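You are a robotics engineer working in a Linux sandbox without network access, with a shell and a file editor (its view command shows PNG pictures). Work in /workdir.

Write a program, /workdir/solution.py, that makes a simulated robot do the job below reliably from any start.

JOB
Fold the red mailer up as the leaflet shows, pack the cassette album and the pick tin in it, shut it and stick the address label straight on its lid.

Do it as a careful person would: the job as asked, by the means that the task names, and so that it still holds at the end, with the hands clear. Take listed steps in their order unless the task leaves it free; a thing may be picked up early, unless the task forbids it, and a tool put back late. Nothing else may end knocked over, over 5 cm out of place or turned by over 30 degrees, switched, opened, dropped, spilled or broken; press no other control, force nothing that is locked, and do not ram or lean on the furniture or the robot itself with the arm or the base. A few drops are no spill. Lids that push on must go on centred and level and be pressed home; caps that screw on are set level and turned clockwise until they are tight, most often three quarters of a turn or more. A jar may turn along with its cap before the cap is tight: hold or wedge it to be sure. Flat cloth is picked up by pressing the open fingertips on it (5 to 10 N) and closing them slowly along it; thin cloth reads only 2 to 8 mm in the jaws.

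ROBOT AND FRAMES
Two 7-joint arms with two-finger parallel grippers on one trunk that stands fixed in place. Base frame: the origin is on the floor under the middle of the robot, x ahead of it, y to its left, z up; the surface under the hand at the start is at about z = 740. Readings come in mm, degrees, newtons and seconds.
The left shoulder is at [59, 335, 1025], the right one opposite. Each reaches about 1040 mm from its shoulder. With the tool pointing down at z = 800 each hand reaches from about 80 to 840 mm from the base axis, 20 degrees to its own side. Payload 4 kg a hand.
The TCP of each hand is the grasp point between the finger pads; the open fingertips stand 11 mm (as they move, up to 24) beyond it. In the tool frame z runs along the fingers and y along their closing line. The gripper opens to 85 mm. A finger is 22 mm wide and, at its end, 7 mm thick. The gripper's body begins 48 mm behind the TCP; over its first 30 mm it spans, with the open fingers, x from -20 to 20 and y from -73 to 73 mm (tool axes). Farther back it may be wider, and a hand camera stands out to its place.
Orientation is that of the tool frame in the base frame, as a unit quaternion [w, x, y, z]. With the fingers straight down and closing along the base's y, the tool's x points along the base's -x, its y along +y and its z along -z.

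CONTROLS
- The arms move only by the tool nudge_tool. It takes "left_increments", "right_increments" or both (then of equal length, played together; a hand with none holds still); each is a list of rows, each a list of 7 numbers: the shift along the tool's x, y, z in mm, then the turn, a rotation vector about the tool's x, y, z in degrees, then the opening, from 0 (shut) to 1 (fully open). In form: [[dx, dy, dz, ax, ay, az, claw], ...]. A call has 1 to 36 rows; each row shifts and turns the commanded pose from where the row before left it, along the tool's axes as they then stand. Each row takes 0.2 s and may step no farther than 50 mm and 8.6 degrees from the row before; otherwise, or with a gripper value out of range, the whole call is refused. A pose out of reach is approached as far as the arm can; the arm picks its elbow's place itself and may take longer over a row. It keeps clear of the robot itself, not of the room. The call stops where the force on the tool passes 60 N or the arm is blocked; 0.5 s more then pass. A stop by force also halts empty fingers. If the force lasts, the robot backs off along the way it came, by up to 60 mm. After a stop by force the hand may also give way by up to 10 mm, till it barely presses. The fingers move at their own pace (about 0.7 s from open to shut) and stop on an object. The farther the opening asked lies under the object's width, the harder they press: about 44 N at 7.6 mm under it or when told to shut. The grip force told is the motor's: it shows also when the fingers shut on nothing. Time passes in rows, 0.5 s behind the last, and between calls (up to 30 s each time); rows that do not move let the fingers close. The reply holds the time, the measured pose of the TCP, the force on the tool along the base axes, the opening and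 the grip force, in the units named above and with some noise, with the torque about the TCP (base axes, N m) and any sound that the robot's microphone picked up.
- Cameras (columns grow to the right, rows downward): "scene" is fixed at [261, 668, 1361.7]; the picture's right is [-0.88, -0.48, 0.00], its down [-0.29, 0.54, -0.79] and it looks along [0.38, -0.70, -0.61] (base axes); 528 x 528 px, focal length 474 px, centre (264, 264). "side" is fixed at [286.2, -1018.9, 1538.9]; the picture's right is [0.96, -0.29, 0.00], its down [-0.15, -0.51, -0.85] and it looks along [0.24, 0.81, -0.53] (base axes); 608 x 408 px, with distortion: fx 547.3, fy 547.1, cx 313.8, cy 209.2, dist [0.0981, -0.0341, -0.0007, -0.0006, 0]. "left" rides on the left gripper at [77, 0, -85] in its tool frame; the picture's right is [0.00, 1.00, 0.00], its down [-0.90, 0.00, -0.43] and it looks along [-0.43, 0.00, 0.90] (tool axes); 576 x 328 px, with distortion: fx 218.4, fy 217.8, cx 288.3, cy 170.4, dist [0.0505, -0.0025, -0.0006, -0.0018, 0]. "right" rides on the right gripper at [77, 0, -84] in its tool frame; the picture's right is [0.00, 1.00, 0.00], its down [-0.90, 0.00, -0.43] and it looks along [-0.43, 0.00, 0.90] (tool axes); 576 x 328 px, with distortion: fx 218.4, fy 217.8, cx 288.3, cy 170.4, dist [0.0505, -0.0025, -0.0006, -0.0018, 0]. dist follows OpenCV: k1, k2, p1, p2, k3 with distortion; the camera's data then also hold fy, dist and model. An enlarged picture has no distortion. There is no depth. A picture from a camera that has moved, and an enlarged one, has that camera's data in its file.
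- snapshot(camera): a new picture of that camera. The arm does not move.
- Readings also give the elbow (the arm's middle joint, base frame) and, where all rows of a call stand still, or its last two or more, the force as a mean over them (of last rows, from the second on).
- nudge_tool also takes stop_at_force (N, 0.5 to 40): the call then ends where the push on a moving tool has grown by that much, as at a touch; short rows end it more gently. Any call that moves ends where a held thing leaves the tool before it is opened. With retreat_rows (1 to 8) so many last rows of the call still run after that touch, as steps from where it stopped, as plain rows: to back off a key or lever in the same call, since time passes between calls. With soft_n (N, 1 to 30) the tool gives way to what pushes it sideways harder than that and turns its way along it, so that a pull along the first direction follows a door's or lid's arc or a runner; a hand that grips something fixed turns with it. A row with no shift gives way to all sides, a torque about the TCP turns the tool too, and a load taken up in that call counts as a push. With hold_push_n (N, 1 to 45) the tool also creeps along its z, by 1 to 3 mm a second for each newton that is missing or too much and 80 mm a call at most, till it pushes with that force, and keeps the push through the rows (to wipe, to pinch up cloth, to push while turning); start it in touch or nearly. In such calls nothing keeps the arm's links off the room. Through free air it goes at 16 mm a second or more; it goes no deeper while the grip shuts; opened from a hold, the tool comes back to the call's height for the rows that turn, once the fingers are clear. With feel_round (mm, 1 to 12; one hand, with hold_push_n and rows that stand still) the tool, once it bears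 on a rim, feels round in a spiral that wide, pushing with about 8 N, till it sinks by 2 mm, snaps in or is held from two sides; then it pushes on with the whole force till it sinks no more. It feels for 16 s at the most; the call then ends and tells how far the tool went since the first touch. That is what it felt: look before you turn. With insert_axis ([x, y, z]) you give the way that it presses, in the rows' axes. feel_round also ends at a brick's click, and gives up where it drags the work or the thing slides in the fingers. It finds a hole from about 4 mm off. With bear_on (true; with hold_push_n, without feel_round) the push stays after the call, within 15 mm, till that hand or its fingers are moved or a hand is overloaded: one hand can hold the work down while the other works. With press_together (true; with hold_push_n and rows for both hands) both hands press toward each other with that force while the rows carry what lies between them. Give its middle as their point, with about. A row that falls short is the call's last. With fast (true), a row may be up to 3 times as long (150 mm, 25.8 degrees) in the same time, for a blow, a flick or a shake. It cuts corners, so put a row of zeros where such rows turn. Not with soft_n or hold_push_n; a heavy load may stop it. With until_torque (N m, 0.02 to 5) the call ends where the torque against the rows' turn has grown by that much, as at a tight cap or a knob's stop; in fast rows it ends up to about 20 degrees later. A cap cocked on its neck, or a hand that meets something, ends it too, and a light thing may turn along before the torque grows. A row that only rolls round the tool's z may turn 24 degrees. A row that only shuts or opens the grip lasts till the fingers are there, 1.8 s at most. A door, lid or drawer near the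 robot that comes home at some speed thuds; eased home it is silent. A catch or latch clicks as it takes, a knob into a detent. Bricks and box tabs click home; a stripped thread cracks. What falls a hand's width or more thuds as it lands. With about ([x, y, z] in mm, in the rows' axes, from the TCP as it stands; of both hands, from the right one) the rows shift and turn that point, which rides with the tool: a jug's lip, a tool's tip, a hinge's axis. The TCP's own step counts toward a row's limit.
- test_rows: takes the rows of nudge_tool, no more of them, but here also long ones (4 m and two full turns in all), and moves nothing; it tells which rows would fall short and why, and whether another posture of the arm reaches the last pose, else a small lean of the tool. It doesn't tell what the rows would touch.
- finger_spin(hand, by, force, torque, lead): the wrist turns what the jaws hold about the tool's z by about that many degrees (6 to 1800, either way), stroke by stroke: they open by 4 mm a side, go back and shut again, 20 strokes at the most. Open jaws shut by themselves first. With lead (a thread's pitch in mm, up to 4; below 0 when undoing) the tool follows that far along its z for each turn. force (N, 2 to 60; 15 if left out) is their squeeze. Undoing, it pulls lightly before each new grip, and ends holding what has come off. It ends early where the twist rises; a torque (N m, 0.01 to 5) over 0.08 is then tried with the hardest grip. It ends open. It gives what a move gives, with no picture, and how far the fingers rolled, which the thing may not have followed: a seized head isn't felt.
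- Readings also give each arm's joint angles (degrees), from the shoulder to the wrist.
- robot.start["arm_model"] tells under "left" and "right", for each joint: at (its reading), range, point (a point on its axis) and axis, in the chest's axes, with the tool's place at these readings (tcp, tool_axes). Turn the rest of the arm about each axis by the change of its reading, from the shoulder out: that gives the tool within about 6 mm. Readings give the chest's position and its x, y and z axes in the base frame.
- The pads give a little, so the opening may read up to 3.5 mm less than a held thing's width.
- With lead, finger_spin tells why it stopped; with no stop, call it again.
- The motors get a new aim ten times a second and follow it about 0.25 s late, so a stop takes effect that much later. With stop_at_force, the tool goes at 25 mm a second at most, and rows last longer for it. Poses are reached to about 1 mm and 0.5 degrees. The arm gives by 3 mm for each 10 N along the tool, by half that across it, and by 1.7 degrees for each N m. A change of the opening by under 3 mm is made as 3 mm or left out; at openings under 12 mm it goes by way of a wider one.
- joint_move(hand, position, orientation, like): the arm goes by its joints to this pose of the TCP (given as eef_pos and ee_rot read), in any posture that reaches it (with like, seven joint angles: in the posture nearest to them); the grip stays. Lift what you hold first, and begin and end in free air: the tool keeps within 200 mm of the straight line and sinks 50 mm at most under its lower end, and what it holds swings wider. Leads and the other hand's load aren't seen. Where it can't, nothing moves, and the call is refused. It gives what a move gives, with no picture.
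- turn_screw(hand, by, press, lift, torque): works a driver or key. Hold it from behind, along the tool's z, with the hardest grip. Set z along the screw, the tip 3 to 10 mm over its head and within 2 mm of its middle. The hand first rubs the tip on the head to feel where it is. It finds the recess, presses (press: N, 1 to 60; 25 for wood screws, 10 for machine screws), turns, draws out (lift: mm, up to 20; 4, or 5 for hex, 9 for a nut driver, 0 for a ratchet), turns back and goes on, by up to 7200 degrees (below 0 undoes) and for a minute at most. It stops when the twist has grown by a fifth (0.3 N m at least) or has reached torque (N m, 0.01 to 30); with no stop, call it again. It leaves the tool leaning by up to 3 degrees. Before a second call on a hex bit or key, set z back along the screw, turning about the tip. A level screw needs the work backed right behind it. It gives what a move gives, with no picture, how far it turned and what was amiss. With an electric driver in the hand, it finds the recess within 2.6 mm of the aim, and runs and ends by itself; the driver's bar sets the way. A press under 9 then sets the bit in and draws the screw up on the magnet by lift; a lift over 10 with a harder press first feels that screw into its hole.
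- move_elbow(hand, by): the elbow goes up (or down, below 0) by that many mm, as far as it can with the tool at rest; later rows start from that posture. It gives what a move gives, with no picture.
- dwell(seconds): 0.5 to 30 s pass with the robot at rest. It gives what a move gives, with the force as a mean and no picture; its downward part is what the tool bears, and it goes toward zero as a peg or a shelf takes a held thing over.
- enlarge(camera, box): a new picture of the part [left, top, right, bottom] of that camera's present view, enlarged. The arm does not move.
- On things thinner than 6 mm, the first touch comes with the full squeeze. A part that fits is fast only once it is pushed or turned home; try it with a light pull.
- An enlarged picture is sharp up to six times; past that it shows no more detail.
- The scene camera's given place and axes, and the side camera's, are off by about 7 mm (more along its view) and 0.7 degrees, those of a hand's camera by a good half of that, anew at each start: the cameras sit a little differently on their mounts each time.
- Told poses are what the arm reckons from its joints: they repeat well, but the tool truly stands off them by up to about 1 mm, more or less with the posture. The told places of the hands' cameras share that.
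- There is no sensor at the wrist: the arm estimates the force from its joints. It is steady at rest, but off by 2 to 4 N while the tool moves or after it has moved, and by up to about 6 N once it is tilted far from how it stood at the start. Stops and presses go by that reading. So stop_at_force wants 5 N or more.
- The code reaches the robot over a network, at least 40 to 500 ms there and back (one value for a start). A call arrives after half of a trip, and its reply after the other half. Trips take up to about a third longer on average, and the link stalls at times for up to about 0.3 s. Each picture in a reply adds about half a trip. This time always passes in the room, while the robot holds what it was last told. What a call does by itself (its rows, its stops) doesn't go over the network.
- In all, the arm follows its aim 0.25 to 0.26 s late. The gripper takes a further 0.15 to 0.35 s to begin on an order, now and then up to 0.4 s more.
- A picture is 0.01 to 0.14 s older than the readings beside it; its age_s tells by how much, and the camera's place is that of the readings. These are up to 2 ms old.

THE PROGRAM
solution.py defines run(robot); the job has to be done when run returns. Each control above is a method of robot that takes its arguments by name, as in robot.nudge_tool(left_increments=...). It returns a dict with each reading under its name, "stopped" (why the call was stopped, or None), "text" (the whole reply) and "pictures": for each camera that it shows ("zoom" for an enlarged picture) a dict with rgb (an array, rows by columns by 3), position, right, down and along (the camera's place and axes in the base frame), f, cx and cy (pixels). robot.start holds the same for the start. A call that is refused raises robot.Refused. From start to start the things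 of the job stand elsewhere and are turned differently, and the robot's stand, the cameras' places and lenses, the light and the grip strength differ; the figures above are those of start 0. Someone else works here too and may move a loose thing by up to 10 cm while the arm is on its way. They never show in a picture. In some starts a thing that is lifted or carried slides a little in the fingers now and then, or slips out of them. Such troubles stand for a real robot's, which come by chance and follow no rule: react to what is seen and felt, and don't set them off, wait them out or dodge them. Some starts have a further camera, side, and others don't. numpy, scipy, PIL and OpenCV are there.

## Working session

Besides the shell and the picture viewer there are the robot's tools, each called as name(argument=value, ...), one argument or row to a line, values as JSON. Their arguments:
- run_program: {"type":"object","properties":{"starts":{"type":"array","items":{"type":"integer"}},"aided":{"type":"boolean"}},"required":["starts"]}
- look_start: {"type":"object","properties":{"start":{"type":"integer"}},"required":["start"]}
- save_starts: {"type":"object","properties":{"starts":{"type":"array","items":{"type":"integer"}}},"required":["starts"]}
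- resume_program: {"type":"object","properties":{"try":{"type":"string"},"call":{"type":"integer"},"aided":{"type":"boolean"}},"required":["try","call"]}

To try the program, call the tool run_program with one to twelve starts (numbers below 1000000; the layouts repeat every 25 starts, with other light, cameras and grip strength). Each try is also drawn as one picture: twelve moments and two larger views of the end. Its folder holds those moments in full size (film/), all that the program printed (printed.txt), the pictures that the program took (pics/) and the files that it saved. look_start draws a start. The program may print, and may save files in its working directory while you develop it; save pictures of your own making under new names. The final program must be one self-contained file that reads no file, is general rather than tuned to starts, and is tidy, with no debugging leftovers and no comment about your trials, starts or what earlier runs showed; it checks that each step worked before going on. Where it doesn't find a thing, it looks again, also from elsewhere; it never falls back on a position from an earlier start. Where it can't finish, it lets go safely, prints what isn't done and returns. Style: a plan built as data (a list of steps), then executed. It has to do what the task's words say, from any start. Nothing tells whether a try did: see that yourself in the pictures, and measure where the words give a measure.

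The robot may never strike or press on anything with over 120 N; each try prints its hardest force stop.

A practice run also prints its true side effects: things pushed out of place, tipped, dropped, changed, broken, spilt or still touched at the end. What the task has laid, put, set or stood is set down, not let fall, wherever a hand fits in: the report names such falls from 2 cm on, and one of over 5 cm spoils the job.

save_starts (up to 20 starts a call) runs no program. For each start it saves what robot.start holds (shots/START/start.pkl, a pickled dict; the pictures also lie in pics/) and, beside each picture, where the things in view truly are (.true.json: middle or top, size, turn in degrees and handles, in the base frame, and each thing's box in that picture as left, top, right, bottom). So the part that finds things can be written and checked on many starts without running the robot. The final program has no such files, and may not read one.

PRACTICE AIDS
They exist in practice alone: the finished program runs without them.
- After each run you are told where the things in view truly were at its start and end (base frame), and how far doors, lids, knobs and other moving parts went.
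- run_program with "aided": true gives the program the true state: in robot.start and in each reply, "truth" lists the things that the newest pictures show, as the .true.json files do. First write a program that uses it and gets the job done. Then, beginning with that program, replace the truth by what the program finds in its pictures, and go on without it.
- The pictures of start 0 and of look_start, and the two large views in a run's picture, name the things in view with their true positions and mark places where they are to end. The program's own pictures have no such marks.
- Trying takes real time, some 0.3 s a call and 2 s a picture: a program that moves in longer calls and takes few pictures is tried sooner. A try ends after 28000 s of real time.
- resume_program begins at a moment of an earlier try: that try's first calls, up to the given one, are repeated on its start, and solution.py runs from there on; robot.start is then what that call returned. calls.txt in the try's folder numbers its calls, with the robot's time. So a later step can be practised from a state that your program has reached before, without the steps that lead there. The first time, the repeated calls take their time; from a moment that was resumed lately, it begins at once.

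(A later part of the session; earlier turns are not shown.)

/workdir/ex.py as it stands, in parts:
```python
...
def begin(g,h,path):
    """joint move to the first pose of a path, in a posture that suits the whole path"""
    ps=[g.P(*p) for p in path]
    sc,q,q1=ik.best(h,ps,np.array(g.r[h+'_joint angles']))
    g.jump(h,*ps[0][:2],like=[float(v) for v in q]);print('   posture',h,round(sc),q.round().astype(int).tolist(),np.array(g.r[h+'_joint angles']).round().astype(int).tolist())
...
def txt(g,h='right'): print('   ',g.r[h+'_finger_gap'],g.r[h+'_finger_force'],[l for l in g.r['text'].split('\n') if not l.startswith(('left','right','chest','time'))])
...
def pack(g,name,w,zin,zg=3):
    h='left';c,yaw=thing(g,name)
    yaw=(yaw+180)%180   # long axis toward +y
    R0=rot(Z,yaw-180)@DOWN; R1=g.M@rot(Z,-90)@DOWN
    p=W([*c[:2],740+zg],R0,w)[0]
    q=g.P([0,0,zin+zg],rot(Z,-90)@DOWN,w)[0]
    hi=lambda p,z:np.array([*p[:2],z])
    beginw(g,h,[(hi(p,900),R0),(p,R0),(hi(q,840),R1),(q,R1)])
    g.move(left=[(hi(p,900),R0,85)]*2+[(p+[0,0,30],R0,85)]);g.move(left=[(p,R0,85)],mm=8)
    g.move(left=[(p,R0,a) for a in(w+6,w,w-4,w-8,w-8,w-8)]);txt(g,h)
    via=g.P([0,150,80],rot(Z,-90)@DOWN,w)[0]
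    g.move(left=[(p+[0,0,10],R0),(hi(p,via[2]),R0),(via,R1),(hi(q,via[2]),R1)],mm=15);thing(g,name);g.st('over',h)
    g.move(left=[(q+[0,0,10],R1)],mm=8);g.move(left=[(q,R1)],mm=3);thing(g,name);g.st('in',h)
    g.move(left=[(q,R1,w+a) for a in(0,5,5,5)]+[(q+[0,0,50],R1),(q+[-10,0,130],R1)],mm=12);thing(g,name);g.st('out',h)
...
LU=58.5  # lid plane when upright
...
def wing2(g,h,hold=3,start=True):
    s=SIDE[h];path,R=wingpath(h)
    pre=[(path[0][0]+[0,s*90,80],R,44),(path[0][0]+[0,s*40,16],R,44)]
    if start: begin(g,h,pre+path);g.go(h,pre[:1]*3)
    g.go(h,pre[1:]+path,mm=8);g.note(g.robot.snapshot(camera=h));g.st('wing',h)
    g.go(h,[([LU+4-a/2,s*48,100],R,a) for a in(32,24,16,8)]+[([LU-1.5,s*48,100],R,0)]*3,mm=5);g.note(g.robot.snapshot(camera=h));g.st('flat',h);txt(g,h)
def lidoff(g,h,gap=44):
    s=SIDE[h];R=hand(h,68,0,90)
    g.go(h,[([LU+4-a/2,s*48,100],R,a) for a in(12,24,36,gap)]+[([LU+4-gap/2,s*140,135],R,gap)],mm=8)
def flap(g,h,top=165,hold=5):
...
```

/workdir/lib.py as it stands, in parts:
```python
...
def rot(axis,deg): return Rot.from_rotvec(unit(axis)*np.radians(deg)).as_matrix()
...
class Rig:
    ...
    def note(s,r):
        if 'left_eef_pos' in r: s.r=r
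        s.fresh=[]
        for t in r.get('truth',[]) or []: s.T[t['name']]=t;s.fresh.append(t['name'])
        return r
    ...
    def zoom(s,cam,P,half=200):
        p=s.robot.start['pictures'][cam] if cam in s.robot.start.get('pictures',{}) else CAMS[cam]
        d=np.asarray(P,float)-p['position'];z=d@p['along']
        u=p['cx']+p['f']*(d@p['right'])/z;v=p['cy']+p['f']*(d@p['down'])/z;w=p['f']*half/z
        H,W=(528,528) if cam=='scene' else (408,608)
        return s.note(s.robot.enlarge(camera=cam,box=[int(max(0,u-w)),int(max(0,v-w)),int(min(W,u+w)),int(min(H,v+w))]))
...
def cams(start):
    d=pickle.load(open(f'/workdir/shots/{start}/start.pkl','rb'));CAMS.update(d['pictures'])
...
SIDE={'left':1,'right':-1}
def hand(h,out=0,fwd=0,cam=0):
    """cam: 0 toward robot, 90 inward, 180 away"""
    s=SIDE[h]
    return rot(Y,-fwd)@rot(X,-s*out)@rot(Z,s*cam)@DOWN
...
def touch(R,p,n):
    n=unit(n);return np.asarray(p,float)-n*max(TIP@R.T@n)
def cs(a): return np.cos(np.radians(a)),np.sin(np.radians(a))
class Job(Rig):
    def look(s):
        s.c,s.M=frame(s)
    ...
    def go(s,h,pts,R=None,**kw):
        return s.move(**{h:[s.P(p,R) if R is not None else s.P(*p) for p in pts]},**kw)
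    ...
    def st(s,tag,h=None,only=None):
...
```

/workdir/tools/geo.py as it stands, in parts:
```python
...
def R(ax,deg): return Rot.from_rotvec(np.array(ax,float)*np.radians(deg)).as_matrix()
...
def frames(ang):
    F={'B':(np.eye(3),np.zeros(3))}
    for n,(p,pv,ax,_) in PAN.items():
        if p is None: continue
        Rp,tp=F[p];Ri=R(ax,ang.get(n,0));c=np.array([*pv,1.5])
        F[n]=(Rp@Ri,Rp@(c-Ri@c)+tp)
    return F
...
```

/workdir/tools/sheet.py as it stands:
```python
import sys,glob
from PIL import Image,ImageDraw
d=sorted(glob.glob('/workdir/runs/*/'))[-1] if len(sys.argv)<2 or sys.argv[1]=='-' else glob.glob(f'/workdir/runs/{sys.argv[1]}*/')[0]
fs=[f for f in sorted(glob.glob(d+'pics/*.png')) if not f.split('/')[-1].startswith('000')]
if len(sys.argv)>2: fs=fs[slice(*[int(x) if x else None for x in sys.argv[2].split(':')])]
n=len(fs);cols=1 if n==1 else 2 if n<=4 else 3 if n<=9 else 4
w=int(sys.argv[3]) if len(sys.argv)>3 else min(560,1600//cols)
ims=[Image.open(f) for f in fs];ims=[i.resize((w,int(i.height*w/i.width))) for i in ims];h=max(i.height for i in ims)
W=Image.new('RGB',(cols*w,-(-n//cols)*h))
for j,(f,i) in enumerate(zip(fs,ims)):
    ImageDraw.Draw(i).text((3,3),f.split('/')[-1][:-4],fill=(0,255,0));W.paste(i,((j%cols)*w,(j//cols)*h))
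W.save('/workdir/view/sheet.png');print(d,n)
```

```bash
cd /workdir
cat >> ex.py <<'E'
def lidgrip(h,a,gap,out=0):
    s=SIDE[h];Q=rot(Y,a);e=np.array([LU,0,52.5]);R=hand(h,68,0,90)
    return (e+Q@(np.array([0,s*32,96.])-R[:,2]*out),Q@R,gap)
def lidhold(g,h):
    path=[lidgrip(h,33,70,130),lidgrip(h,33,70)]+[lidgrip(h,a,gp) for a,gp in((30,50),(22,30),(12,16),(0,8))]
    begin(g,h,path+[([10,SIDE[h]*120,110],hand(h,68,0,90),45)])
    g.go(h,path[:1]*3+path[1:2],mm=15);g.go(h,path[2:]+[lidgrip(h,0,0)]*4,mm=6,deg=4);g.st('lidhold',h);txt(g,h)
E
cat > solution.py <<'E'
import sys;sys.path[:0]=['/workdir','/workdir/tools']
from ex import *
def run(robot):
    g=Job(robot);cams(22);g.note(robot.snapshot(camera='scene'));g.look()
    lidhold(g,'right');wing2(g,'left')
    g.go('right',[lidgrip('right',0,a) for a in(10,20,30)]+[lidgrip('right',0,44,120)],mm=15)
    wing2(g,'right',start=False);g.note(robot.dwell(seconds=3));lidoff(g,'right');g.note(robot.snapshot(camera='right'));g.st('off')
    flap(g,'right')
    lidoff(g,'left');g.go('left',[([0,200,200],hand('left',50,0,90))])
    g.zoom('side',g.c+[0,0,80],170);g.st('end');g.note(robot.snapshot(camera='left'));g.st('end')
E

```

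```text
(no output)
```

resume_program(
  try="runs/041_start22",
  call=179,
  aided=true,
)

```text
start 22: the program ran to its end; ended at 646 s after 28 calls; force stops 0; side effects: none; picture: runs/043_start22/film.png
truly, at the start (base frame, mm): red mailer middle [633.0, 1.0, 741.0], turned -85.0 degrees; cassette album middle [741.0, 218.0, 774.0], turned -69.0 degrees; red mailer inside top [637.0, 2.0, 743.0], turned -85.0 degrees; pick tin middle [746.0, 333.0, 750.0], turned -102.0 degrees; address label middle [728.0, -198.0, 816.0], turned -106.0 degrees; red mailer left inner wall middle [619.0, 172.0, 741.0], turned to 0.0 degrees (shut 90.0, open 0.0); red mailer left front ear middle [546.0, 103.0, 741.0], turned to -0.0 degrees (shut 90.0, open 0.0); red mailer left wall top middle [621.0, 144.0, 741.0], turned to 0.0 degrees (shut 90.0, open 0.0); red mailer left outer wall middle [624.0, 115.0, 741.0], turned to -0.0 degrees (shut 90.0, open 0.0); red mailer left back ear middle [702.0, 116.0, 741.0], turned to 0.0 degrees (shut 90.0, open 0.0); red mailer right front ear middle [565.0, -113.0, 741.0], turned to -0.0 degrees (shut 90.0, open 0.0); red mailer front wall middle [555.0, -5.0, 741.0], turned to 0.0 degrees (shut 90.0, open 0.0); red mailer right wall top middle [646.0, -141.0, 741.0], turned to 0.0 degrees (shut 90.0, open 0.0); red mailer right outer wall middle [643.0, -112.0, 741.0], turned to -0.0 degrees (shut 90.0, open 0.0); red mailer right inner wall middle [648.0, -169.0, 741.0], turned to 0.0 degrees (shut 90.0, open 0.0); red mailer left lid wing middle [783.0, 110.0, 741.0], turned to 0.0 degrees (shut 90.0, open 0.0)
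truly, at the end (base frame, mm): red mailer middle [562.0, -32.0, 741.0], turned -88.0 degrees; cassette album middle [550.0, -16.0, 751.0], turned -87.0 degrees; red mailer inside top [566.0, -31.0, 743.0], turned -88.0 degrees; pick tin middle [551.0, -31.0, 770.0], turned -88.0 degrees; address label middle [728.0, -198.0, 816.0], turned -106.0 degrees; red mailer right lid wing middle [615.0, -105.0, 848.0], turned to 95.2 degrees (shut 90.0, open 0.0); red mailer tuck flap middle [617.0, -29.0, 899.0], turned to 89.9 degrees (shut 90.0, open 0.0); red mailer left lid wing middle [610.0, 43.0, 848.0], turned to 103.6 degrees (shut 90.0, open 0.0); red mailer right wall top middle [565.0, -117.0, 792.0], turned to 91.0 degrees (shut 90.0, open 0.0); red mailer lid middle [630.0, -29.0, 844.0], turned to -4.8 degrees (shut 90.0, open 0.0); red mailer left wall top middle [558.0, 54.0, 792.0], turned to 92.9 degrees (shut 90.0, open 0.0); red mailer right outer wall middle [565.0, -120.0, 767.0], turned to 89.4 degrees (shut 90.0, open 0.0); red mailer right front ear middle [533.0, -118.0, 768.0], turned to 89.4 degrees (shut 90.0, open 0.0); red mailer right inner wall middle [565.0, -113.0, 767.0], turned to 88.2 degrees (shut 90.0, open 0.0); red mailer right back ear middle [598.0, -115.0, 768.0], turned to 89.4 degrees (shut 90.0, open 0.0); red mailer left outer wall middle [558.0, 57.0, 767.0], turned to 89.4 degrees (shut 90.0, open 0.0)
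truly, parts that move: red mailer left inner wall turns from 90 (shut) to 0 (open) degrees: 0 at the start, 0 to 86.3 on the way, 86.3 at the end; red mailer left front ear turns from 90 (shut) to 0 (open) degrees: -0 at the start, -0 to 89.4 on the way, 89.4 at the end; red mailer left wall top turns from 90 (shut) to 0 (open) degrees: 0 at the start, 0 to 93 on the way, 92.9 at the end; red mailer left outer wall turns from 90 (shut) to 0 (open) degrees: -0 at the start, -0 to 89.4 on the way, 89.4 at the end; red mailer left back ear turns from 90 (shut) to 0 (open) degrees: 0 at the start, 0 to 89.4 on the way, 89.4 at the end; red mailer right front ear turns from 90 (shut) to 0 (open) degrees: -0 at the start, -0 to 89.4 on the way, 89.4 at the end; red mailer front wall turns from 90 (shut) to 0 (open) degrees: 0 at the start, 0 to 85 on the way, 85 at the end; red mailer right wall top turns from 90 (shut) to 0 (open) degrees: 0 at the start, 0 to 91 on the way, 91 at the end
   posture right 18 [-20, 89, -73, 23, 3, 97, 63] [-20, 89, -72, 22, 2, 98, 64]
566 lidhold box[558, -26, 742] 0 0 | BW=84 L=1 LLW=5 LWT=93 RBE=89 RFE=89 RIW=88 ROW=89 RWT=91 TF=4 | r[ 57.3 -31.3 152. ] F[-2.5 -2.2  7.3] e4  
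    3.6 15.8 []
   posture left 25 [-18, 63, -11, 60, 125, -85, -57] [-18, 63, -9, 60, 123, -86, -57]
590 wing box[563, -27, 741] -1 0 | BW=84 L=2 LBE=89 LFE=89 LIW=86 LLW=113 LOW=89 LWT=93 RWT=91 TF=3 | l[ 56.   61.8 103. ] F[-1.4  5.7  1.8] e0  
594 flat box[565, -26, 742] -1 0 | BW=84 L=4 LBE=89 LFE=89 LIW=86 LLW=172 LOW=89 LWT=93 RWT=91 TF=2 | l[ 56.4  47.7 100. ] F[-1.8  3.9  0.5] e0  
    6.1 24.5 []
606 wing box[570, -24, 742] 0 0 | L=4 LBE=89 LIW=86 LLW=172 LOW=89 LWT=93 RBE=89 RIW=88 RLW=122 ROW=89 RWT=91 | r[ 56.2 -65.5 101.7] F[-2.9 -8.3  0.4] e3  
610 flat box[567, -24, 742] -1 0 | L=4 LBE=89 LIW=86 LLW=172 LOW=89 LWT=93 RBE=89 RIW=88 RLW=172 RWT=91 TF=1 | r[ 57.  -49.2 100.3] F[-1.1 -6.2  3.1] e1  
    8.0 25.6 []
618 off box[567, -27, 741] 0 0 | BW=85 L=4 LBE=89 LFE=89 LIW=86 LLW=172 LOW=89 LWT=93 RLW=95 RWT=91 TF=1 |  
628 flap box[569, -28, 741] 0 0 | BW=85 L=4 LBE=89 LFE=89 LIW=86 LLW=172 LOW=89 LWT=93 RLW=95 RWT=91 TF=152 | r[ 35.9  -8.6 130.3] F[-2.3 -0.8  5. ] e3  
637 off box[568, -28, 741] 1 0 | BW=85 FW=85 L=4 LBE=89 LFE=89 LIW=86 LLW=172 LOW=89 LWT=93 RLW=95 TF=90 | r[  -0.  -150.3  220. ] F[ 0.5 -1.   1.1] e0  
645 end box[562, -32, 741] 2 0 | L=-5 LLW=104 LOW=89 LWT=93 RBE=89 RFE=89 RIW=88 RLW=95 ROW=89 RWT=91 TF=90 |  
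645 end box[562, -32, 741] 2 0 | L=-5 LLW=104 LOW=89 LWT=93 RBE=89 RFE=89 RIW=88 RLW=95 ROW=89 RWT=91 TF=90 |
```

```bash
cd /workdir; tail -3 runs/043_start22/calls.txt
cat > solution.py <<'E'
import sys;sys.path[:0]=['/workdir','/workdir/tools']
from ex import *
def run(robot):
    g=Job(robot);cams(22);g.note(robot.snapshot(camera='left'));g.look()
    for n in('red mailer lid','red mailer tuck flap'): print(g.T.get(n))
    h='right';R=hand(h,25,0)
    def lid(a,r=80):
        Q,t=geo.frames({'BW':85,'L':a})['L'];return (touch(R,Q@[105+r,0,0]+t,Q[:,2]),R,0)
    g.go(h,[([110,-140,190],R,0),([110,0,170],R),lid(-25)])
    def S(t): g.note(robot.snapshot(camera='left'));g.st(t,h)
    g.go(h,[lid(a) for a in range(-15,56,10)],mm=10);S('55')
    for a in(65,72,80,88,95,99):
        g.go(h,[lid(a)],mm=4);g.st(str(a),h);S('')
    g.note(robot.dwell(seconds=10))
    g.go(h,[lid(80)],mm=4);S('80')
    g.go(h,[lid(50)],mm=4);S('50')
    g.go(h,[([0,-100,200],R,0)]);S('off')
E

```

```text
205 644.6 s nudge_tool
206 645.0 s enlarge
207 645.4 s snapshot
```

resume_program(
  try="runs/043_start22",
  call=205,
  aided=true,
)

```text
start 22: the program ran to its end; ended at 685 s after 23 calls; force stops 0; side effects: order tape on the floor; order picks on the floor; picture: runs/044_start22/film.png
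truly, at the start (base frame, mm): red mailer middle [633.0, 1.0, 741.0], turned -85.0 degrees; cassette album middle [741.0, 218.0, 774.0], turned -69.0 degrees; red mailer inside top [637.0, 2.0, 743.0], turned -85.0 degrees; pick tin middle [746.0, 333.0, 750.0], turned -102.0 degrees; address label middle [728.0, -198.0, 816.0], turned -106.0 degrees; red mailer left inner wall middle [619.0, 172.0, 741.0], turned to 0.0 degrees (shut 90.0, open 0.0); red mailer left front ear middle [546.0, 103.0, 741.0], turned to -0.0 degrees (shut 90.0, open 0.0); red mailer left wall top middle [621.0, 144.0, 741.0], turned to 0.0 degrees (shut 90.0, open 0.0); red mailer left outer wall middle [624.0, 115.0, 741.0], turned to -0.0 degrees (shut 90.0, open 0.0); red mailer left back ear middle [702.0, 116.0, 741.0], turned to 0.0 degrees (shut 90.0, open 0.0); red mailer right front ear middle [565.0, -113.0, 741.0], turned to -0.0 degrees (shut 90.0, open 0.0); red mailer front wall middle [555.0, -5.0, 741.0], turned to 0.0 degrees (shut 90.0, open 0.0); red mailer right wall top middle [646.0, -141.0, 741.0], turned to 0.0 degrees (shut 90.0, open 0.0); red mailer right outer wall middle [643.0, -112.0, 741.0], turned to -0.0 degrees (shut 90.0, open 0.0); red mailer right inner wall middle [648.0, -169.0, 741.0], turned to 0.0 degrees (shut 90.0, open 0.0); red mailer left lid wing middle [783.0, 110.0, 741.0], turned to 0.0 degrees (shut 90.0, open 0.0)
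truly, at the end (base frame, mm): red mailer middle [467.0, -18.0, 77.0], turned -54.0 degrees; cassette album middle [318.0, -170.0, 8.0], turned -143.0 degrees; pick tin middle [267.0, -43.0, 10.0], turned -93.0 degrees; address label middle [728.0, -198.0, 816.0], turned -106.0 degrees; label feeder middle [779.0, -213.0, 777.0], turned -106.0 degrees
truly, parts that move: red mailer left inner wall turns from 90 (shut) to 0 (open) degrees: 0 at the start, 0 to 86.3 on the way, 86.3 at the end; red mailer left front ear turns from 90 (shut) to 0 (open) degrees: -0 at the start, -0 to 89.4 on the way, 89.4 at the end; red mailer left wall top turns from 90 (shut) to 0 (open) degrees: 0 at the start, 0 to 93 on the way, 92.9 at the end; red mailer left outer wall turns from 90 (shut) to 0 (open) degrees: -0 at the start, -0 to 89.4 on the way, 89.4 at the end; red mailer left back ear turns from 90 (shut) to 0 (open) degrees: 0 at the start, 0 to 89.4 on the way, 89.4 at the end; red mailer right front ear turns from 90 (shut) to 0 (open) degrees: -0 at the start, -0 to 89.4 on the way, 89.4 at the end; red mailer front wall turns from 90 (shut) to 0 (open) degrees: 0 at the start, 0 to 85 on the way, 85 at the end; red mailer right wall top turns from 90 (shut) to 0 (open) degrees: 0 at the start, 0 to 91 on the way, 91 at the end
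{'name': 'red mailer lid', 'centre': [630.0, -29.0, 844.0], 'moves': 'turns', 'axis': [0.04, -1.0, 0.0], 'pivot': [621.0, -29.0, 792.0], 'now': -4.8, 'shut_open': [90.0, 0.0]}
{'name': 'red mailer tuck flap', 'centre': [617.0, -29.0, 899.0], 'handles': [[604.0, -30.0, 902.0]], 'moves': 'turns', 'axis': [0.04, -1.0, 0.0], 'pivot': [639.0, -28.0, 895.0], 'now': 89.9, 'shut_open': [90.0, 0.0]}
652 55 box[509, -30, 747] -3 10 | BW=85 LBE=89 LLW=103 LWT=93 RBE=89 RIW=88 RLW=95 ROW=89 RWT=91 TF=90 | r[  5.   -0.7 111.9] F[ 1.5 -0.2  1.2] e1  
654 65 box[501, -30, 747] -3 13 | BW=85 L=-2 LBE=89 LLW=103 LWT=93 RBE=89 RIW=88 RLW=95 ROW=89 RWT=91 TF=90 | r[-5.3 -0.7 99.7] F[ 0.7 -1.1  2.3] e1  
654  box[501, -30, 747] -3 13 | BW=85 L=-3 LBE=89 LLW=103 LWT=93 RBE=89 RIW=88 RLW=95 ROW=89 RWT=91 TF=90 | r[-5.3 -0.7 99.7] F[ 0.7 -1.1  2.3] e1  
656 72 box[435, -23, 580] -4 117 | BW=85 FW=85 LBE=89 LIW=86 RBE=89 RFE=89 RIW=88 RLW=95 ROW=89 RWT=91 | r[-11.5  -0.9  90.7] F[0.4 0.7 2.1] e1  
656  box[436, 4, 126] 17 109 |  | r[-11.5  -0.9  90.7] F[0.4 0.7 2.1] e1  
658 80 box[467, -18, 77] 36 127 |  | r[-16.2  -1.1  79.8] F[-0.4 -0.2  1.7] e1  
658  box[467, -18, 77] 36 127 |  | r[-16.2  -1.1  79.8] F[-0.4 -0.2  1.7] e1  
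660 88 box[467, -18, 77] 36 127 |  | r[-19.2  -0.6  66.9] F[0.1 0.6 1.3] e1  
660  box[467, -18, 77] 36 127 |  | r[-19.2  -0.6  66.9] F[0.1 0.6 1.3] e1  
663 95 box[467, -18, 77] 36 127 |  | r[-21.3  -0.4  55.9] F[1.3 0.3 1.4] e1  
663  box[467, -18, 77] 36 127 |  | r[-21.3  -0.4  55.9] F[1.3 0.3 1.4] e1  
664 99 box[467, -18, 77] 36 127 |  | r[-21.1  -0.5  51.7] F[0.7 0.  1.3] e1  
664  box[467, -18, 77] 36 127 |  | r[-21.1  -0.5  51.7] F[0.7 0.  1.3] e1  
678 80 box[467, -18, 77] 36 127 |  | r[-16.2  -0.3  79.8] F[ 0.1 -0.7 -0.9] e1  
682 50 box[467, -18, 77] 36 127 |  | r[  9.8  -0.6 117. ] F[-0.4  0.2 -0.2] e1  
684 off box[467, -18, 77] 36 127 |  | r[  -0.1 -100.5  200.4] F[0.  1.2 0.6] e1
```

```bash
cd /workdir
cat >> ex.py <<'E'
def ridge(g,h,u=-15,depth=10):
    s=SIDE[h];R=hand(h,15,0,90)
    p=np.array([u,s*92,54-1.5])
    begin(g,h,[(p+[0,s*60,100],R,0),(p,R,0)])
    g.go(h,[(p+[0,s*60,100],R,0)]*2+[(p+[0,0,15],R,0)]);g.go(h,[(p-[0,0,depth],R,0)],mm=4);g.st('ridge',h)
E
cat > solution.py <<'E'
import sys;sys.path[:0]=['/workdir','/workdir/tools']
from ex import *
def run(robot):
    g=Job(robot);cams(22);g.note(robot.snapshot(camera='left'));g.look()
    ridge(g,'left')
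    h='right';R=hand(h,25,0)
    def lid(a,r=80):
        Q,t=geo.frames({'BW':85,'L':a})['L'];return (touch(R,Q@[105+r,0,0]+t,Q[:,2]),R,0)
    g.go(h,[([110,-140,190],R,0),([110,0,170],R),lid(-25)])
    def S(t): g.note(robot.snapshot(camera='left'));g.st(t,h)
    g.go(h,[lid(a) for a in range(-15,56,10)],mm=10);S('55')
    for a in(65,72,80,88,95,99):
        g.go(h,[lid(a)],mm=4);g.st(str(a),h)
    g.note(robot.dwell(seconds=10))
    g.go(h,[lid(80)],mm=4);S('80')
    g.go(h,[lid(50)],mm=4);S('50')
    g.go(h,[([0,-100,200],R,0)]);S('off')
E

```

```text
(no output)
```

resume_program(
  try="runs/043_start22",
  call=205,
  aided=true,
)

```text
start 22: the program ran to its end; ended at 690 s after 20 calls; force stops 0; side effects: order box left roll is still touched; picture: runs/045_start22/film.png
truly, at the start (base frame, mm): red mailer middle [633.0, 1.0, 741.0], turned -85.0 degrees; cassette album middle [741.0, 218.0, 774.0], turned -69.0 degrees; red mailer inside top [637.0, 2.0, 743.0], turned -85.0 degrees; pick tin middle [746.0, 333.0, 750.0], turned -102.0 degrees; address label middle [728.0, -198.0, 816.0], turned -106.0 degrees; red mailer left inner wall middle [619.0, 172.0, 741.0], turned to 0.0 degrees (shut 90.0, open 0.0); red mailer left front ear middle [546.0, 103.0, 741.0], turned to -0.0 degrees (shut 90.0, open 0.0); red mailer left wall top middle [621.0, 144.0, 741.0], turned to 0.0 degrees (shut 90.0, open 0.0); red mailer left outer wall middle [624.0, 115.0, 741.0], turned to -0.0 degrees (shut 90.0, open 0.0); red mailer left back ear middle [702.0, 116.0, 741.0], turned to 0.0 degrees (shut 90.0, open 0.0); red mailer right front ear middle [565.0, -113.0, 741.0], turned to -0.0 degrees (shut 90.0, open 0.0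); red mailer front wall middle [555.0, -5.0, 741.0], turned to 0.0 degrees (shut 90.0, open 0.0); red mailer right wall top middle [646.0, -141.0, 741.0], turned to 0.0 degrees (shut 90.0, open 0.0); red mailer right outer wall middle [643.0, -112.0, 741.0], turned to -0.0 degrees (shut 90.0, open 0.0); red mailer right inner wall middle [648.0, -169.0, 741.0], turned to 0.0 degrees (shut 90.0, open 0.0); red mailer left lid wing middle [783.0, 110.0, 741.0], turned to 0.0 degrees (shut 90.0, open 0.0)
truly, at the end (base frame, mm): red mailer middle [562.0, -31.0, 741.0], turned -88.0 degrees; cassette album middle [551.0, -20.0, 751.0], turned -88.0 degrees; pick tin middle [552.0, -36.0, 770.0], turned -89.0 degrees; address label middle [728.0, -198.0, 816.0], turned -106.0 degrees; red mailer left lid wing middle [558.0, 41.0, 810.0], turned to 103.4 degrees (shut 90.0, open 0.0); red mailer left wall top middle [559.0, 53.0, 792.0], turned to 92.9 degrees (shut 90.0, open 0.0); red mailer left outer wall middle [559.0, 57.0, 767.0], turned to 90.3 degrees (shut 90.0, open 0.0); red mailer left inner wall middle [559.0, 49.0, 767.0], turned to 86.3 degrees (shut 90.0, open 0.0); red mailer lid middle [572.0, -31.0, 823.0], turned to 52.5 degrees (shut 90.0, open 0.0); red mailer tuck flap middle [509.0, -34.0, 848.0], turned to 50.6 degrees (shut 90.0, open 0.0); red mailer front wall middle [506.0, -34.0, 767.0], turned to 85.0 degrees (shut 90.0, open 0.0); red mailer back wall middle [615.0, -29.0, 767.0], turned to 91.5 degrees (shut 90.0, open 0.0); red mailer right lid wing middle [563.0, -107.0, 809.0], turned to 95.2 degrees (shut 90.0, open 0.0); red mailer right wall top middle [565.0, -117.0, 792.0], turned to 91.0 degrees (shut 90.0, open 0.0); red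 mailer right inner wall middle [565.0, -113.0, 767.0], turned to 88.2 degrees (shut 90.0, open 0.0); red mailer right front ear middle [533.0, -118.0, 768.0], turned to 89.4 degrees (shut 90.0, open 0.0)
truly, parts that move: red mailer left inner wall turns from 90 (shut) to 0 (open) degrees: 0 at the start, 0 to 86.3 on the way, 86.3 at the end; red mailer left front ear turns from 90 (shut) to 0 (open) degrees: -0 at the start, -0 to 89.8 on the way, 89.8 at the end; red mailer left wall top turns from 90 (shut) to 0 (open) degrees: 0 at the start, 0 to 92.9 on the way, 92.9 at the end; red mailer left outer wall turns from 90 (shut) to 0 (open) degrees: -0 at the start, -0 to 90.3 on the way, 90.3 at the end; red mailer left back ear turns from 90 (shut) to 0 (open) degrees: 0 at the start, 0 to 90.1 on the way, 89.8 at the end; red mailer right front ear turns from 90 (shut) to 0 (open) degrees: -0 at the start, -0 to 89.4 on the way, 89.4 at the end; red mailer front wall turns from 90 (shut) to 0 (open) degrees: 0 at the start, 0 to 85 on the way, 85 at the end; red mailer right wall top turns from 90 (shut) to 0 (open) degrees: 0 at the start, 0 to 91 on the way, 91 at the end
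   posture left 28 [53, 50, 73, 90, 118, -83, -64] [52, 48, 70, 90, 119, -82, -65]
654 ridge box[562, -32, 741] 2 0 | BW=85 FW=85 L=-5 LBE=90 LFE=90 LIW=86 LLW=104 LOW=90 LWT=93 RLW=95 TF=90 | l[-14.6  91.2  52.3] F[-3.9  2.8 18.4] e10  
661 55 box[562, -32, 741] 2 0 | FW=85 L=45 LBE=90 LFE=90 LIW=86 LLW=103 LOW=90 LWT=93 RLW=95 RWT=91 TF=90 | r[  4.8  -0.8 112.3] F[3.8 0.7 2. ] e1  
663 65 box[562, -32, 741] 2 0 | FW=85 L=55 LBE=90 LFE=90 LIW=86 LLW=103 LOW=90 LWT=93 RLW=95 RWT=91 TF=90 | r[ -5.1  -0.8 100.9] F[ 2.9 -0.2  2.2] e1  
665 72 box[562, -32, 741] 2 0 | FW=85 L=62 LBE=90 LFE=90 LIW=86 LLW=103 LOW=90 LWT=93 RLW=95 RWT=91 TF=90 | r[-10.8  -0.8  92. ] F[ 1.9 -1.9  1.3] e1  
666 80 box[562, -32, 741] 2 0 | FW=85 L=71 LBE=90 LFE=90 LIW=86 LLW=103 LOW=90 LWT=93 RLW=95 RWT=91 TF=83 | r[-16.7  -0.9  80.2] F[3.1 0.4 4.1] e1  
668 88 box[562, -32, 741] 2 0 | FW=85 L=79 LBE=90 LFE=90 LIW=86 LLW=103 LOW=90 LWT=93 RLW=95 RWT=91 TF=68 | r[-19.7  -1.   68.6] F[ 0.4 -0.6  5.2] e1  
669 95 box[562, -32, 741] 2 0 | FW=85 L=79 LBE=90 LFE=90 LIW=86 LLW=104 LOW=90 LWT=93 RLW=95 RWT=91 TF=66 | r[-19.8  -0.6  67. ] F[-1.8 -5.  21.2] e10  
671 99 box[562, -32, 741] 2 0 | FW=85 L=80 LBE=90 LFE=90 LIW=86 LLW=106 LOW=90 LWT=93 RLW=95 RWT=91 TF=65 | r[-20.1  -0.6  66.4] F[-3.3 -6.9 28.2] e15  
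684 80 box[562, -31, 741] 2 0 | FW=85 L=71 LBE=90 LFE=90 LIW=86 LLW=103 LOW=90 LWT=93 RLW=95 RWT=91 TF=50 | r[-16.2  -0.8  80. ] F[0.  0.4 0.4] e1  
687 50 box[562, -31, 741] 2 0 | FW=85 L=52 LBE=90 LFE=90 LIW=86 LLW=103 LOW=90 LWT=93 RLW=95 RWT=91 TF=51 | r[  9.7  -0.7 117.2] F[ 0.  -0.8  0.3] e1  
690 off box[562, -31, 741] 2 0 | BW=92 FW=85 L=52 LBE=90 LFE=90 LIW=86 LLW=103 LOW=90 LWT=93 RLW=95 TF=51 | r[  -0.  -100.5  200.6] F[-0.2  0.6  0.4] e1
```

```bash
cd /workdir; sed -n 190,206p runs/043_start22/calls.txt | tr '\n' ';'
cat >> ex.py <<'E'
def flap2(g,h,hold=15,gap=44,v=5):
    s=SIDE[h];R=hand(h,25,0,90);path=[];zf=156.5
    for a in np.linspace(-25,130,14):
        c,n=cs(a);r=33
        off=np.interp(a,[60,100],[9,0])
        path.append(([LU-r*n+1.5*c+off+gap/2,s*v,zf+r*c+1.5*n+4.6*n],R,gap))
    g.go(h,[([LU+60,s*150,200],R,gap),(np.array(path[0][0])+[0,s*20,30],R,gap)]+path[:1]);g.go(h,path[1:],mm=8);g.st('flap',h)
    g.go(h,[([LU+4-a/2,s*v,124],R,a) for a in(32,24,16,8)]+[([LU-1.5,s*v,124],R,0)]*3,mm=5);g.note(g.robot.snapshot(camera=h));g.st('flat',h);txt(g,h)
    g.note(g.robot.dwell(seconds=hold))
    g.go(h,[([LU+4-a/2,s*v,124],R,a) for a in(12,24,36,gap)]+[([LU+4-gap/2,s*(v+30),190],R,gap),([LU+4-gap/2,s*150,200],R,gap)],mm=8);g.note(g.robot.snapshot(camera=h));g.st('off',h)
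E
cat > solution.py <<'E'
import sys;sys.path[:0]=['/workdir','/workdir/tools']
from ex import *
def run(robot):
    g=Job(robot);cams(22);g.note(robot.snapshot(camera='left'));g.look()
    g.c=np.array([568,-17,740.]);g.M=rot(Z,-1)
    flap2(g,'right')
    lidoff(g,'left');g.go('left',[([0,200,200],hand('left',50,0,90))]);g.note(robot.snapshot(camera='left'));g.look();g.st('x')
    ridge(g,'left')
    h='right';R=hand(h,25,0)
    def lid(a,r=80):
        Q,t=geo.frames({'BW':90,'L':a})['L'];return (touch(R,Q@[105+r,0,0]+t,Q[:,2]),R,0)
    g.go(h,[([110,-140,190],R,0),([110,0,170],R),lid(-30)])
    def S(t): g.note(robot.snapshot(camera='left'));g.st(t,h)
    g.go(h,[lid(a) for a in range(-15,56,10)],mm=10);S('55')
    for a in(65,75,88,95,99):
        g.go(h,[lid(a)],mm=4);g.st(str(a),h)
    g.note(robot.dwell(seconds=10))
    g.go(h,[lid(80)],mm=4);S('80')
    g.go(h,[lid(50)],mm=4);S('50')
    g.go(h,[([0,-100,200],R,0)]);S('off')
E

```

```text
190 598.9 s nudge_tool;191 606.3 s nudge_tool;192 606.6 s snapshot;193 609.5 s nudge_tool;194 609.8 s snapshot;195 613.8 s dwell;196 618.2 s nudge_tool;197 618.5 s snapshot;198 624.5 s nudge_tool;199 628.3 s nudge_tool;200 628.6 s snapshot;201 634.6 s dwell;202 637.4 s nudge_tool;203 637.7 s snapshot;204 642.9 s nudge_tool;205 644.6 s nudge_tool;206 645.0 s enlarge;
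```

resume_program(
  try="runs/043_start22",
  call=196,
  aided=true,
)

```text
start 22: the program ran to its end; ended at 711 s after 32 calls; force stops 0; side effects: order box left roll is still touched; picture: runs/046_start22/film.png
truly, at the start (base frame, mm): red mailer middle [633.0, 1.0, 741.0], turned -85.0 degrees; cassette album middle [741.0, 218.0, 774.0], turned -69.0 degrees; red mailer inside top [637.0, 2.0, 743.0], turned -85.0 degrees; pick tin middle [746.0, 333.0, 750.0], turned -102.0 degrees; address label middle [728.0, -198.0, 816.0], turned -106.0 degrees; red mailer left inner wall middle [619.0, 172.0, 741.0], turned to 0.0 degrees (shut 90.0, open 0.0); red mailer left front ear middle [546.0, 103.0, 741.0], turned to -0.0 degrees (shut 90.0, open 0.0); red mailer left wall top middle [621.0, 144.0, 741.0], turned to 0.0 degrees (shut 90.0, open 0.0); red mailer left outer wall middle [624.0, 115.0, 741.0], turned to -0.0 degrees (shut 90.0, open 0.0); red mailer left back ear middle [702.0, 116.0, 741.0], turned to 0.0 degrees (shut 90.0, open 0.0); red mailer right front ear middle [565.0, -113.0, 741.0], turned to -0.0 degrees (shut 90.0, open 0.0); red mailer front wall middle [555.0, -5.0, 741.0], turned to 0.0 degrees (shut 90.0, open 0.0); red mailer right wall top middle [646.0, -141.0, 741.0], turned to 0.0 degrees (shut 90.0, open 0.0); red mailer right outer wall middle [643.0, -112.0, 741.0], turned to -0.0 degrees (shut 90.0, open 0.0); red mailer right inner wall middle [648.0, -169.0, 741.0], turned to 0.0 degrees (shut 90.0, open 0.0); red mailer left lid wing middle [783.0, 110.0, 741.0], turned to 0.0 degrees (shut 90.0, open 0.0)
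truly, at the end (base frame, mm): red mailer middle [566.0, -29.0, 741.0], turned -89.0 degrees; cassette album middle [557.0, -18.0, 751.0], turned -89.0 degrees; pick tin middle [558.0, -34.0, 770.0], turned -90.0 degrees; address label middle [728.0, -198.0, 816.0], turned -106.0 degrees; red mailer left lid wing middle [563.0, 43.0, 808.0], turned to 103.4 degrees (shut 90.0, open 0.0); red mailer left wall top middle [565.0, 55.0, 792.0], turned to 92.9 degrees (shut 90.0, open 0.0); red mailer left outer wall middle [565.0, 59.0, 767.0], turned to 90.2 degrees (shut 90.0, open 0.0); red mailer lid middle [575.0, -29.0, 822.0], turned to 54.2 degrees (shut 90.0, open 0.0); red mailer tuck flap middle [512.0, -30.0, 861.0], turned to 10.2 degrees (shut 90.0, open 0.0); red mailer front wall middle [510.0, -30.0, 767.0], turned to 84.9 degrees (shut 90.0, open 0.0); red mailer back wall middle [619.0, -29.0, 767.0], turned to 91.5 degrees (shut 90.0, open 0.0); red mailer right lid wing middle [565.0, -105.0, 808.0], turned to 95.2 degrees (shut 90.0, open 0.0); red mailer right wall top middle [567.0, -115.0, 792.0], turned to 91.0 degrees (shut 90.0, open 0.0); red mailer right inner wall middle [567.0, -111.0, 767.0], turned to 88.2 degrees (shut 90.0, open 0.0); red mailer right front ear middle [534.0, -115.0, 768.0], turned to 89.4 degrees (shut 90.0, open 0.0); red mailer right outer wall middle [567.0, -118.0, 767.0], turned to 89.4 degrees (shut 90.0, open 0.0)
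truly, parts that move: red mailer left inner wall turns from 90 (shut) to 0 (open) degrees: 0 at the start, 0 to 86.3 on the way, 86.3 at the end; red mailer left front ear turns from 90 (shut) to 0 (open) degrees: -0 at the start, -0 to 89.7 on the way, 89.7 at the end; red mailer left wall top turns from 90 (shut) to 0 (open) degrees: 0 at the start, 0 to 93 on the way, 92.9 at the end; red mailer left outer wall turns from 90 (shut) to 0 (open) degrees: -0 at the start, -0 to 90.2 on the way, 90.2 at the end; red mailer left back ear turns from 90 (shut) to 0 (open) degrees: 0 at the start, 0 to 89.4 on the way, 89.4 at the end; red mailer right front ear turns from 90 (shut) to 0 (open) degrees: -0 at the start, -0 to 89.4 on the way, 89.4 at the end; red mailer front wall turns from 90 (shut) to 0 (open) degrees: 0 at the start, 0 to 85 on the way, 84.9 at the end; red mailer right wall top turns from 90 (shut) to 0 (open) degrees: 0 at the start, 0 to 91 on the way, 91 at the end
626 flap box[566, -28, 742] -1 0 | BW=85 L=4 LBE=89 LFE=89 LIW=86 LLW=172 LOW=89 LWT=93 RLW=95 RWT=91 TF=80 | r[ 52.1  -2.2 146.3] F[-2.1  1.4  8.3] e7  
631 flat box[568, -28, 741] 1 0 | BW=85 L=2 LBE=89 LFE=89 LIW=86 LLW=168 LOW=89 LWT=93 RLW=95 RWT=91 TF=96 | r[ 56.3  -0.9 129.9] F[-1.2  2.1 12.3] e7  
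    37.6 4.8 []
658 off box[569, -29, 742] -1 0 | BW=85 FW=85 L=4 LBE=89 LFE=89 LIW=86 LLW=170 LOW=89 LWT=93 RLW=95 TF=57 | r[  39.4 -149.6  196.7] F[1.  1.4 0.5] e4  
664 x box[566, -29, 741] 1 0 | L=-1 LLW=104 LOW=89 LWT=93 RBE=89 RFE=89 RIW=88 RLW=95 ROW=89 RWT=91 TF=57 |  
   posture left 28 [52, 50, 73, 89, 117, -84, -63] [51, 49, 70, 89, 119, -82, -64]
674 ridge box[566, -29, 741] 1 0 | BW=85 FW=85 L=-1 LFE=89 LIW=86 LLW=104 LOW=89 LWT=93 RLW=95 RWT=91 TF=57 | l[-15.1  91.6  52.1] F[-5.4  2.1 18.5] e10  
683 55 box[566, -29, 741] 1 0 | BW=92 FW=85 L=54 LFE=90 LIW=86 LLW=103 LOW=90 LWT=93 RLW=95 RWT=91 TF=57 | r[ -6.9   0.8 103.8] F[1.9 0.2 2.7] e3  
685 65 box[566, -29, 741] 1 0 | BW=92 FW=85 L=64 LFE=90 LIW=86 LLW=103 LOW=90 LWT=93 RLW=95 RWT=91 TF=57 | r[-16.7   0.8  91.5] F[ 1.7 -1.3  3.3] e4  
686 75 box[566, -29, 741] 1 0 | FW=85 L=74 LFE=90 LIW=86 LLW=103 LOW=90 LWT=93 RIW=88 RLW=95 RWT=91 TF=57 | r[-23.3   1.   77.4] F[1.  0.4 2.5] e4  
688 88 box[566, -29, 741] 1 0 | FW=85 L=79 LFE=90 LIW=86 LLW=104 LOW=90 LWT=93 RFE=89 RLW=95 RWT=91 TF=57 | r[-24.9   1.   67.5] F[ 0.8 -4.3 20. ] e7  
690 95 box[566, -29, 741] 1 0 | FW=85 L=80 LFE=90 LIW=86 LLW=106 LOW=90 LWT=93 RFE=89 RLW=95 RWT=91 TF=57 | r[-25.    0.9  66.7] F[-2.4 -7.6 33.7] e16  
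691 99 box[566, -29, 741] 1 0 | FW=85 L=81 LFE=90 LIW=86 LLW=109 LOW=90 LWT=93 RFE=89 RLW=95 RWT=91 TF=57 | r[-25.2   1.1  65.4] F[-3.8 -9.2 40.4] e19  
704 80 box[566, -29, 741] 1 0 | FW=85 L=79 LFE=90 LIW=86 LLW=103 LOW=90 LWT=93 RFE=89 RLW=95 RWT=91 TF=10 | r[-25.6   0.9  69.7] F[ 0.7 -0.8  0.6] e4  
708 50 box[566, -29, 741] 1 0 | BW=92 FW=85 L=54 LFE=90 LIW=86 LLW=103 LOW=90 LWT=93 RLW=95 RWT=91 TF=10 | r[ -2.3   0.9 108.9] F[-1.1  0.   0.3] e4  
710 off box[566, -29, 741] 1 0 | BW=92 FW=85 L=54 LFE=90 LIW=86 LLW=103 LOW=90 LWT=93 RLW=95 RWT=91 TF=10 | r[ -2.  -99.1 197.6] F[-1.2 -0.7  0.5] e3
```

```bash
cd /workdir; python3 tools/sheet.py - -8: 530; grep -n "tuck\|lid turns" runs/046_start22/*.txt | head
```

```text
/workdir/runs/046_start22/ 8
```

View /workdir/view/sheet.png

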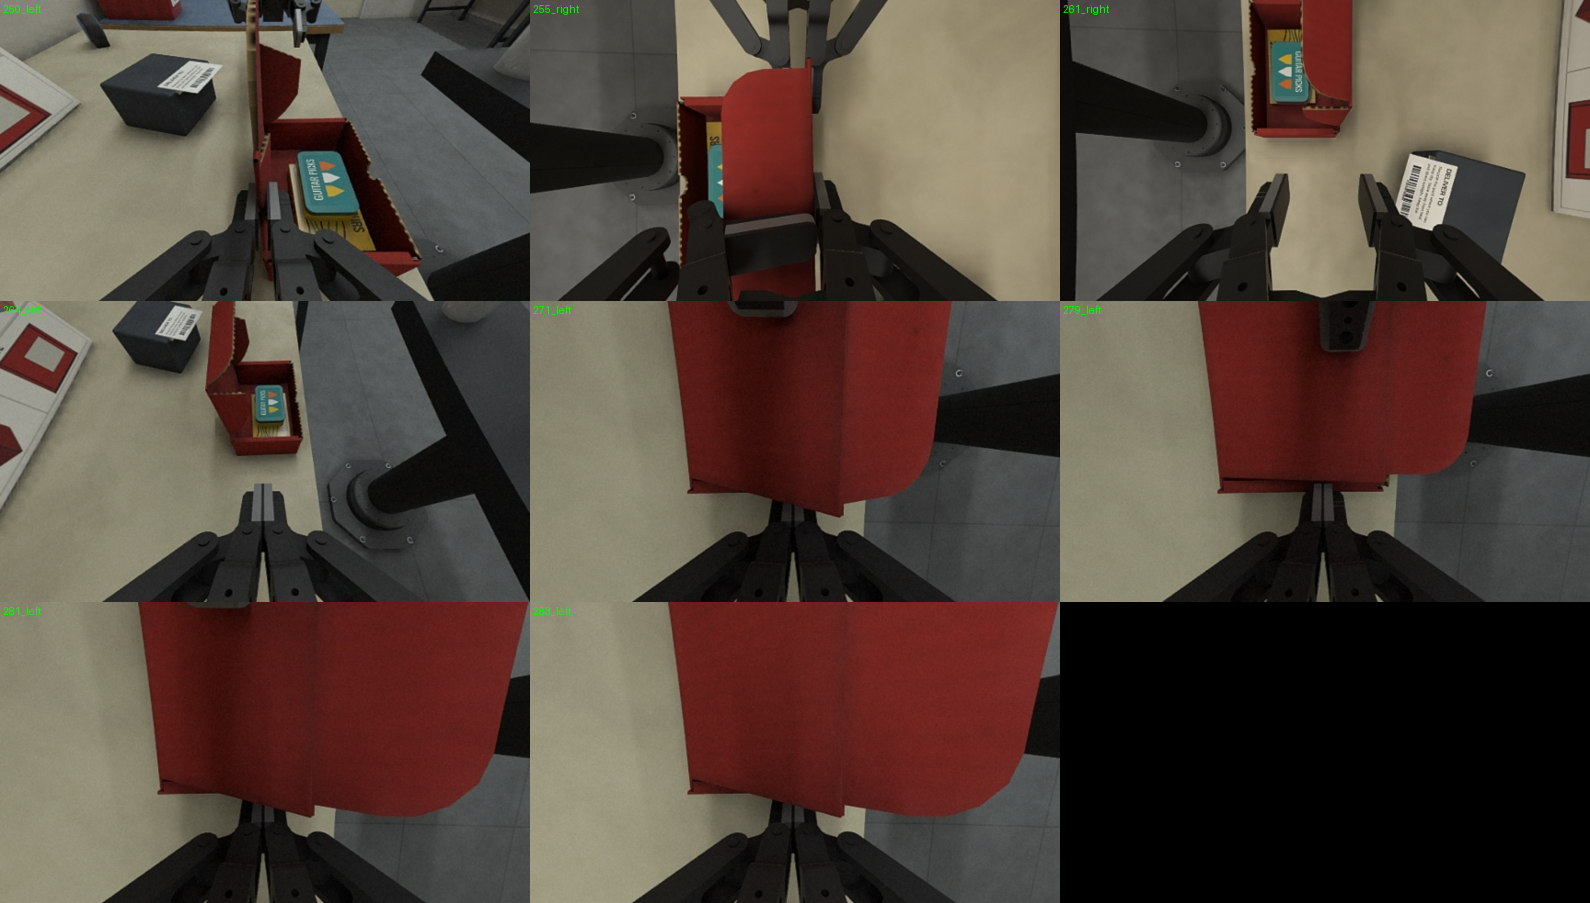

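```bash
cd /workdir
sed -i 's/via=g.P(\[0,150,80\]/via=g.P([-20,200,80]/' ex.py
cat >> ex.py <<'E'
def wing3(g,h,top=155,hold=5,start=True):
    s=SIDE[h];R=hand(h,68,0,90)@rot(Z,0);n=h[0].upper()+'LW'
    R=rot(Z,s*20)@R
    def w(a):
        Q,t=geo.frames({'BW':90,n:a})[n]
        return (touch(R,Q@[158,s*107,0]+t+[LU-54,0,0],Q[:,2]),R,0)
    path=[(w(-30)[0]+[0,s*90,70],R,0)]+[w(a) for a in np.linspace(-30,top,16)]
    if start: begin(g,h,path+[([LU,s*48,100],hand(h,68,0,90),0)])
    g.go(h,path[:1]*4+path[1:],mm=10);g.note(g.robot.snapshot(camera=h));g.st('wing',h)
    g.note(g.robot.dwell(seconds=hold))
    g.go(h,[w(a) for a in range(130,49,-20)]+[([25,s*125,115],R)]);g.st('off',h)
def wingflat(g,h):
    s=SIDE[h];R=hand(h,68,0,90)
    P=lambda sv,gap:([LU+5-gap/2,s*sv,100+(sv-48)*.2],R,gap)
    g.go(h,[P(110,34)]*3+[P(80,34),P(52,34)],mm=8);g.st('in',h)
    g.go(h,[P(48,a) for a in(28,22,16,8)]+[([LU-1.5,s*48,100],R,0)]*3,mm=5);g.st('flat',h);txt(g,h)
E
cat > solution.py <<'E'
import sys;sys.path[:0]=['/workdir','/workdir/tools']
from ex import *
def run(robot):
    g=Job(robot);cams(22);g.note(robot.snapshot(camera='scene'));g.look()
    pack(g,'cassette album',69,3)
    g.note(robot.snapshot(camera='scene'))
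    pack(g,'pick tin',53,20)
    g.go('left',[([-20,250,200],hand('left',0,0,90),40)]);g.note(robot.snapshot(camera='scene'));g.look()
    lidhold(g,'right');wing3(g,'left',130,.5);wingflat(g,'left')
    g.go('right',[lidgrip('right',0,a) for a in(10,20,30)]+[lidgrip('right',0,30,120)],mm=15)
    wing3(g,'right',start=False)
    flap(g,'right',190,15)
    lidoff(g,'left');g.go('left',[([0,200,200],hand('left',50,0,90))]);g.note(robot.snapshot(camera='left'));g.look();g.st('x')
E

```

```text
(no output)
```

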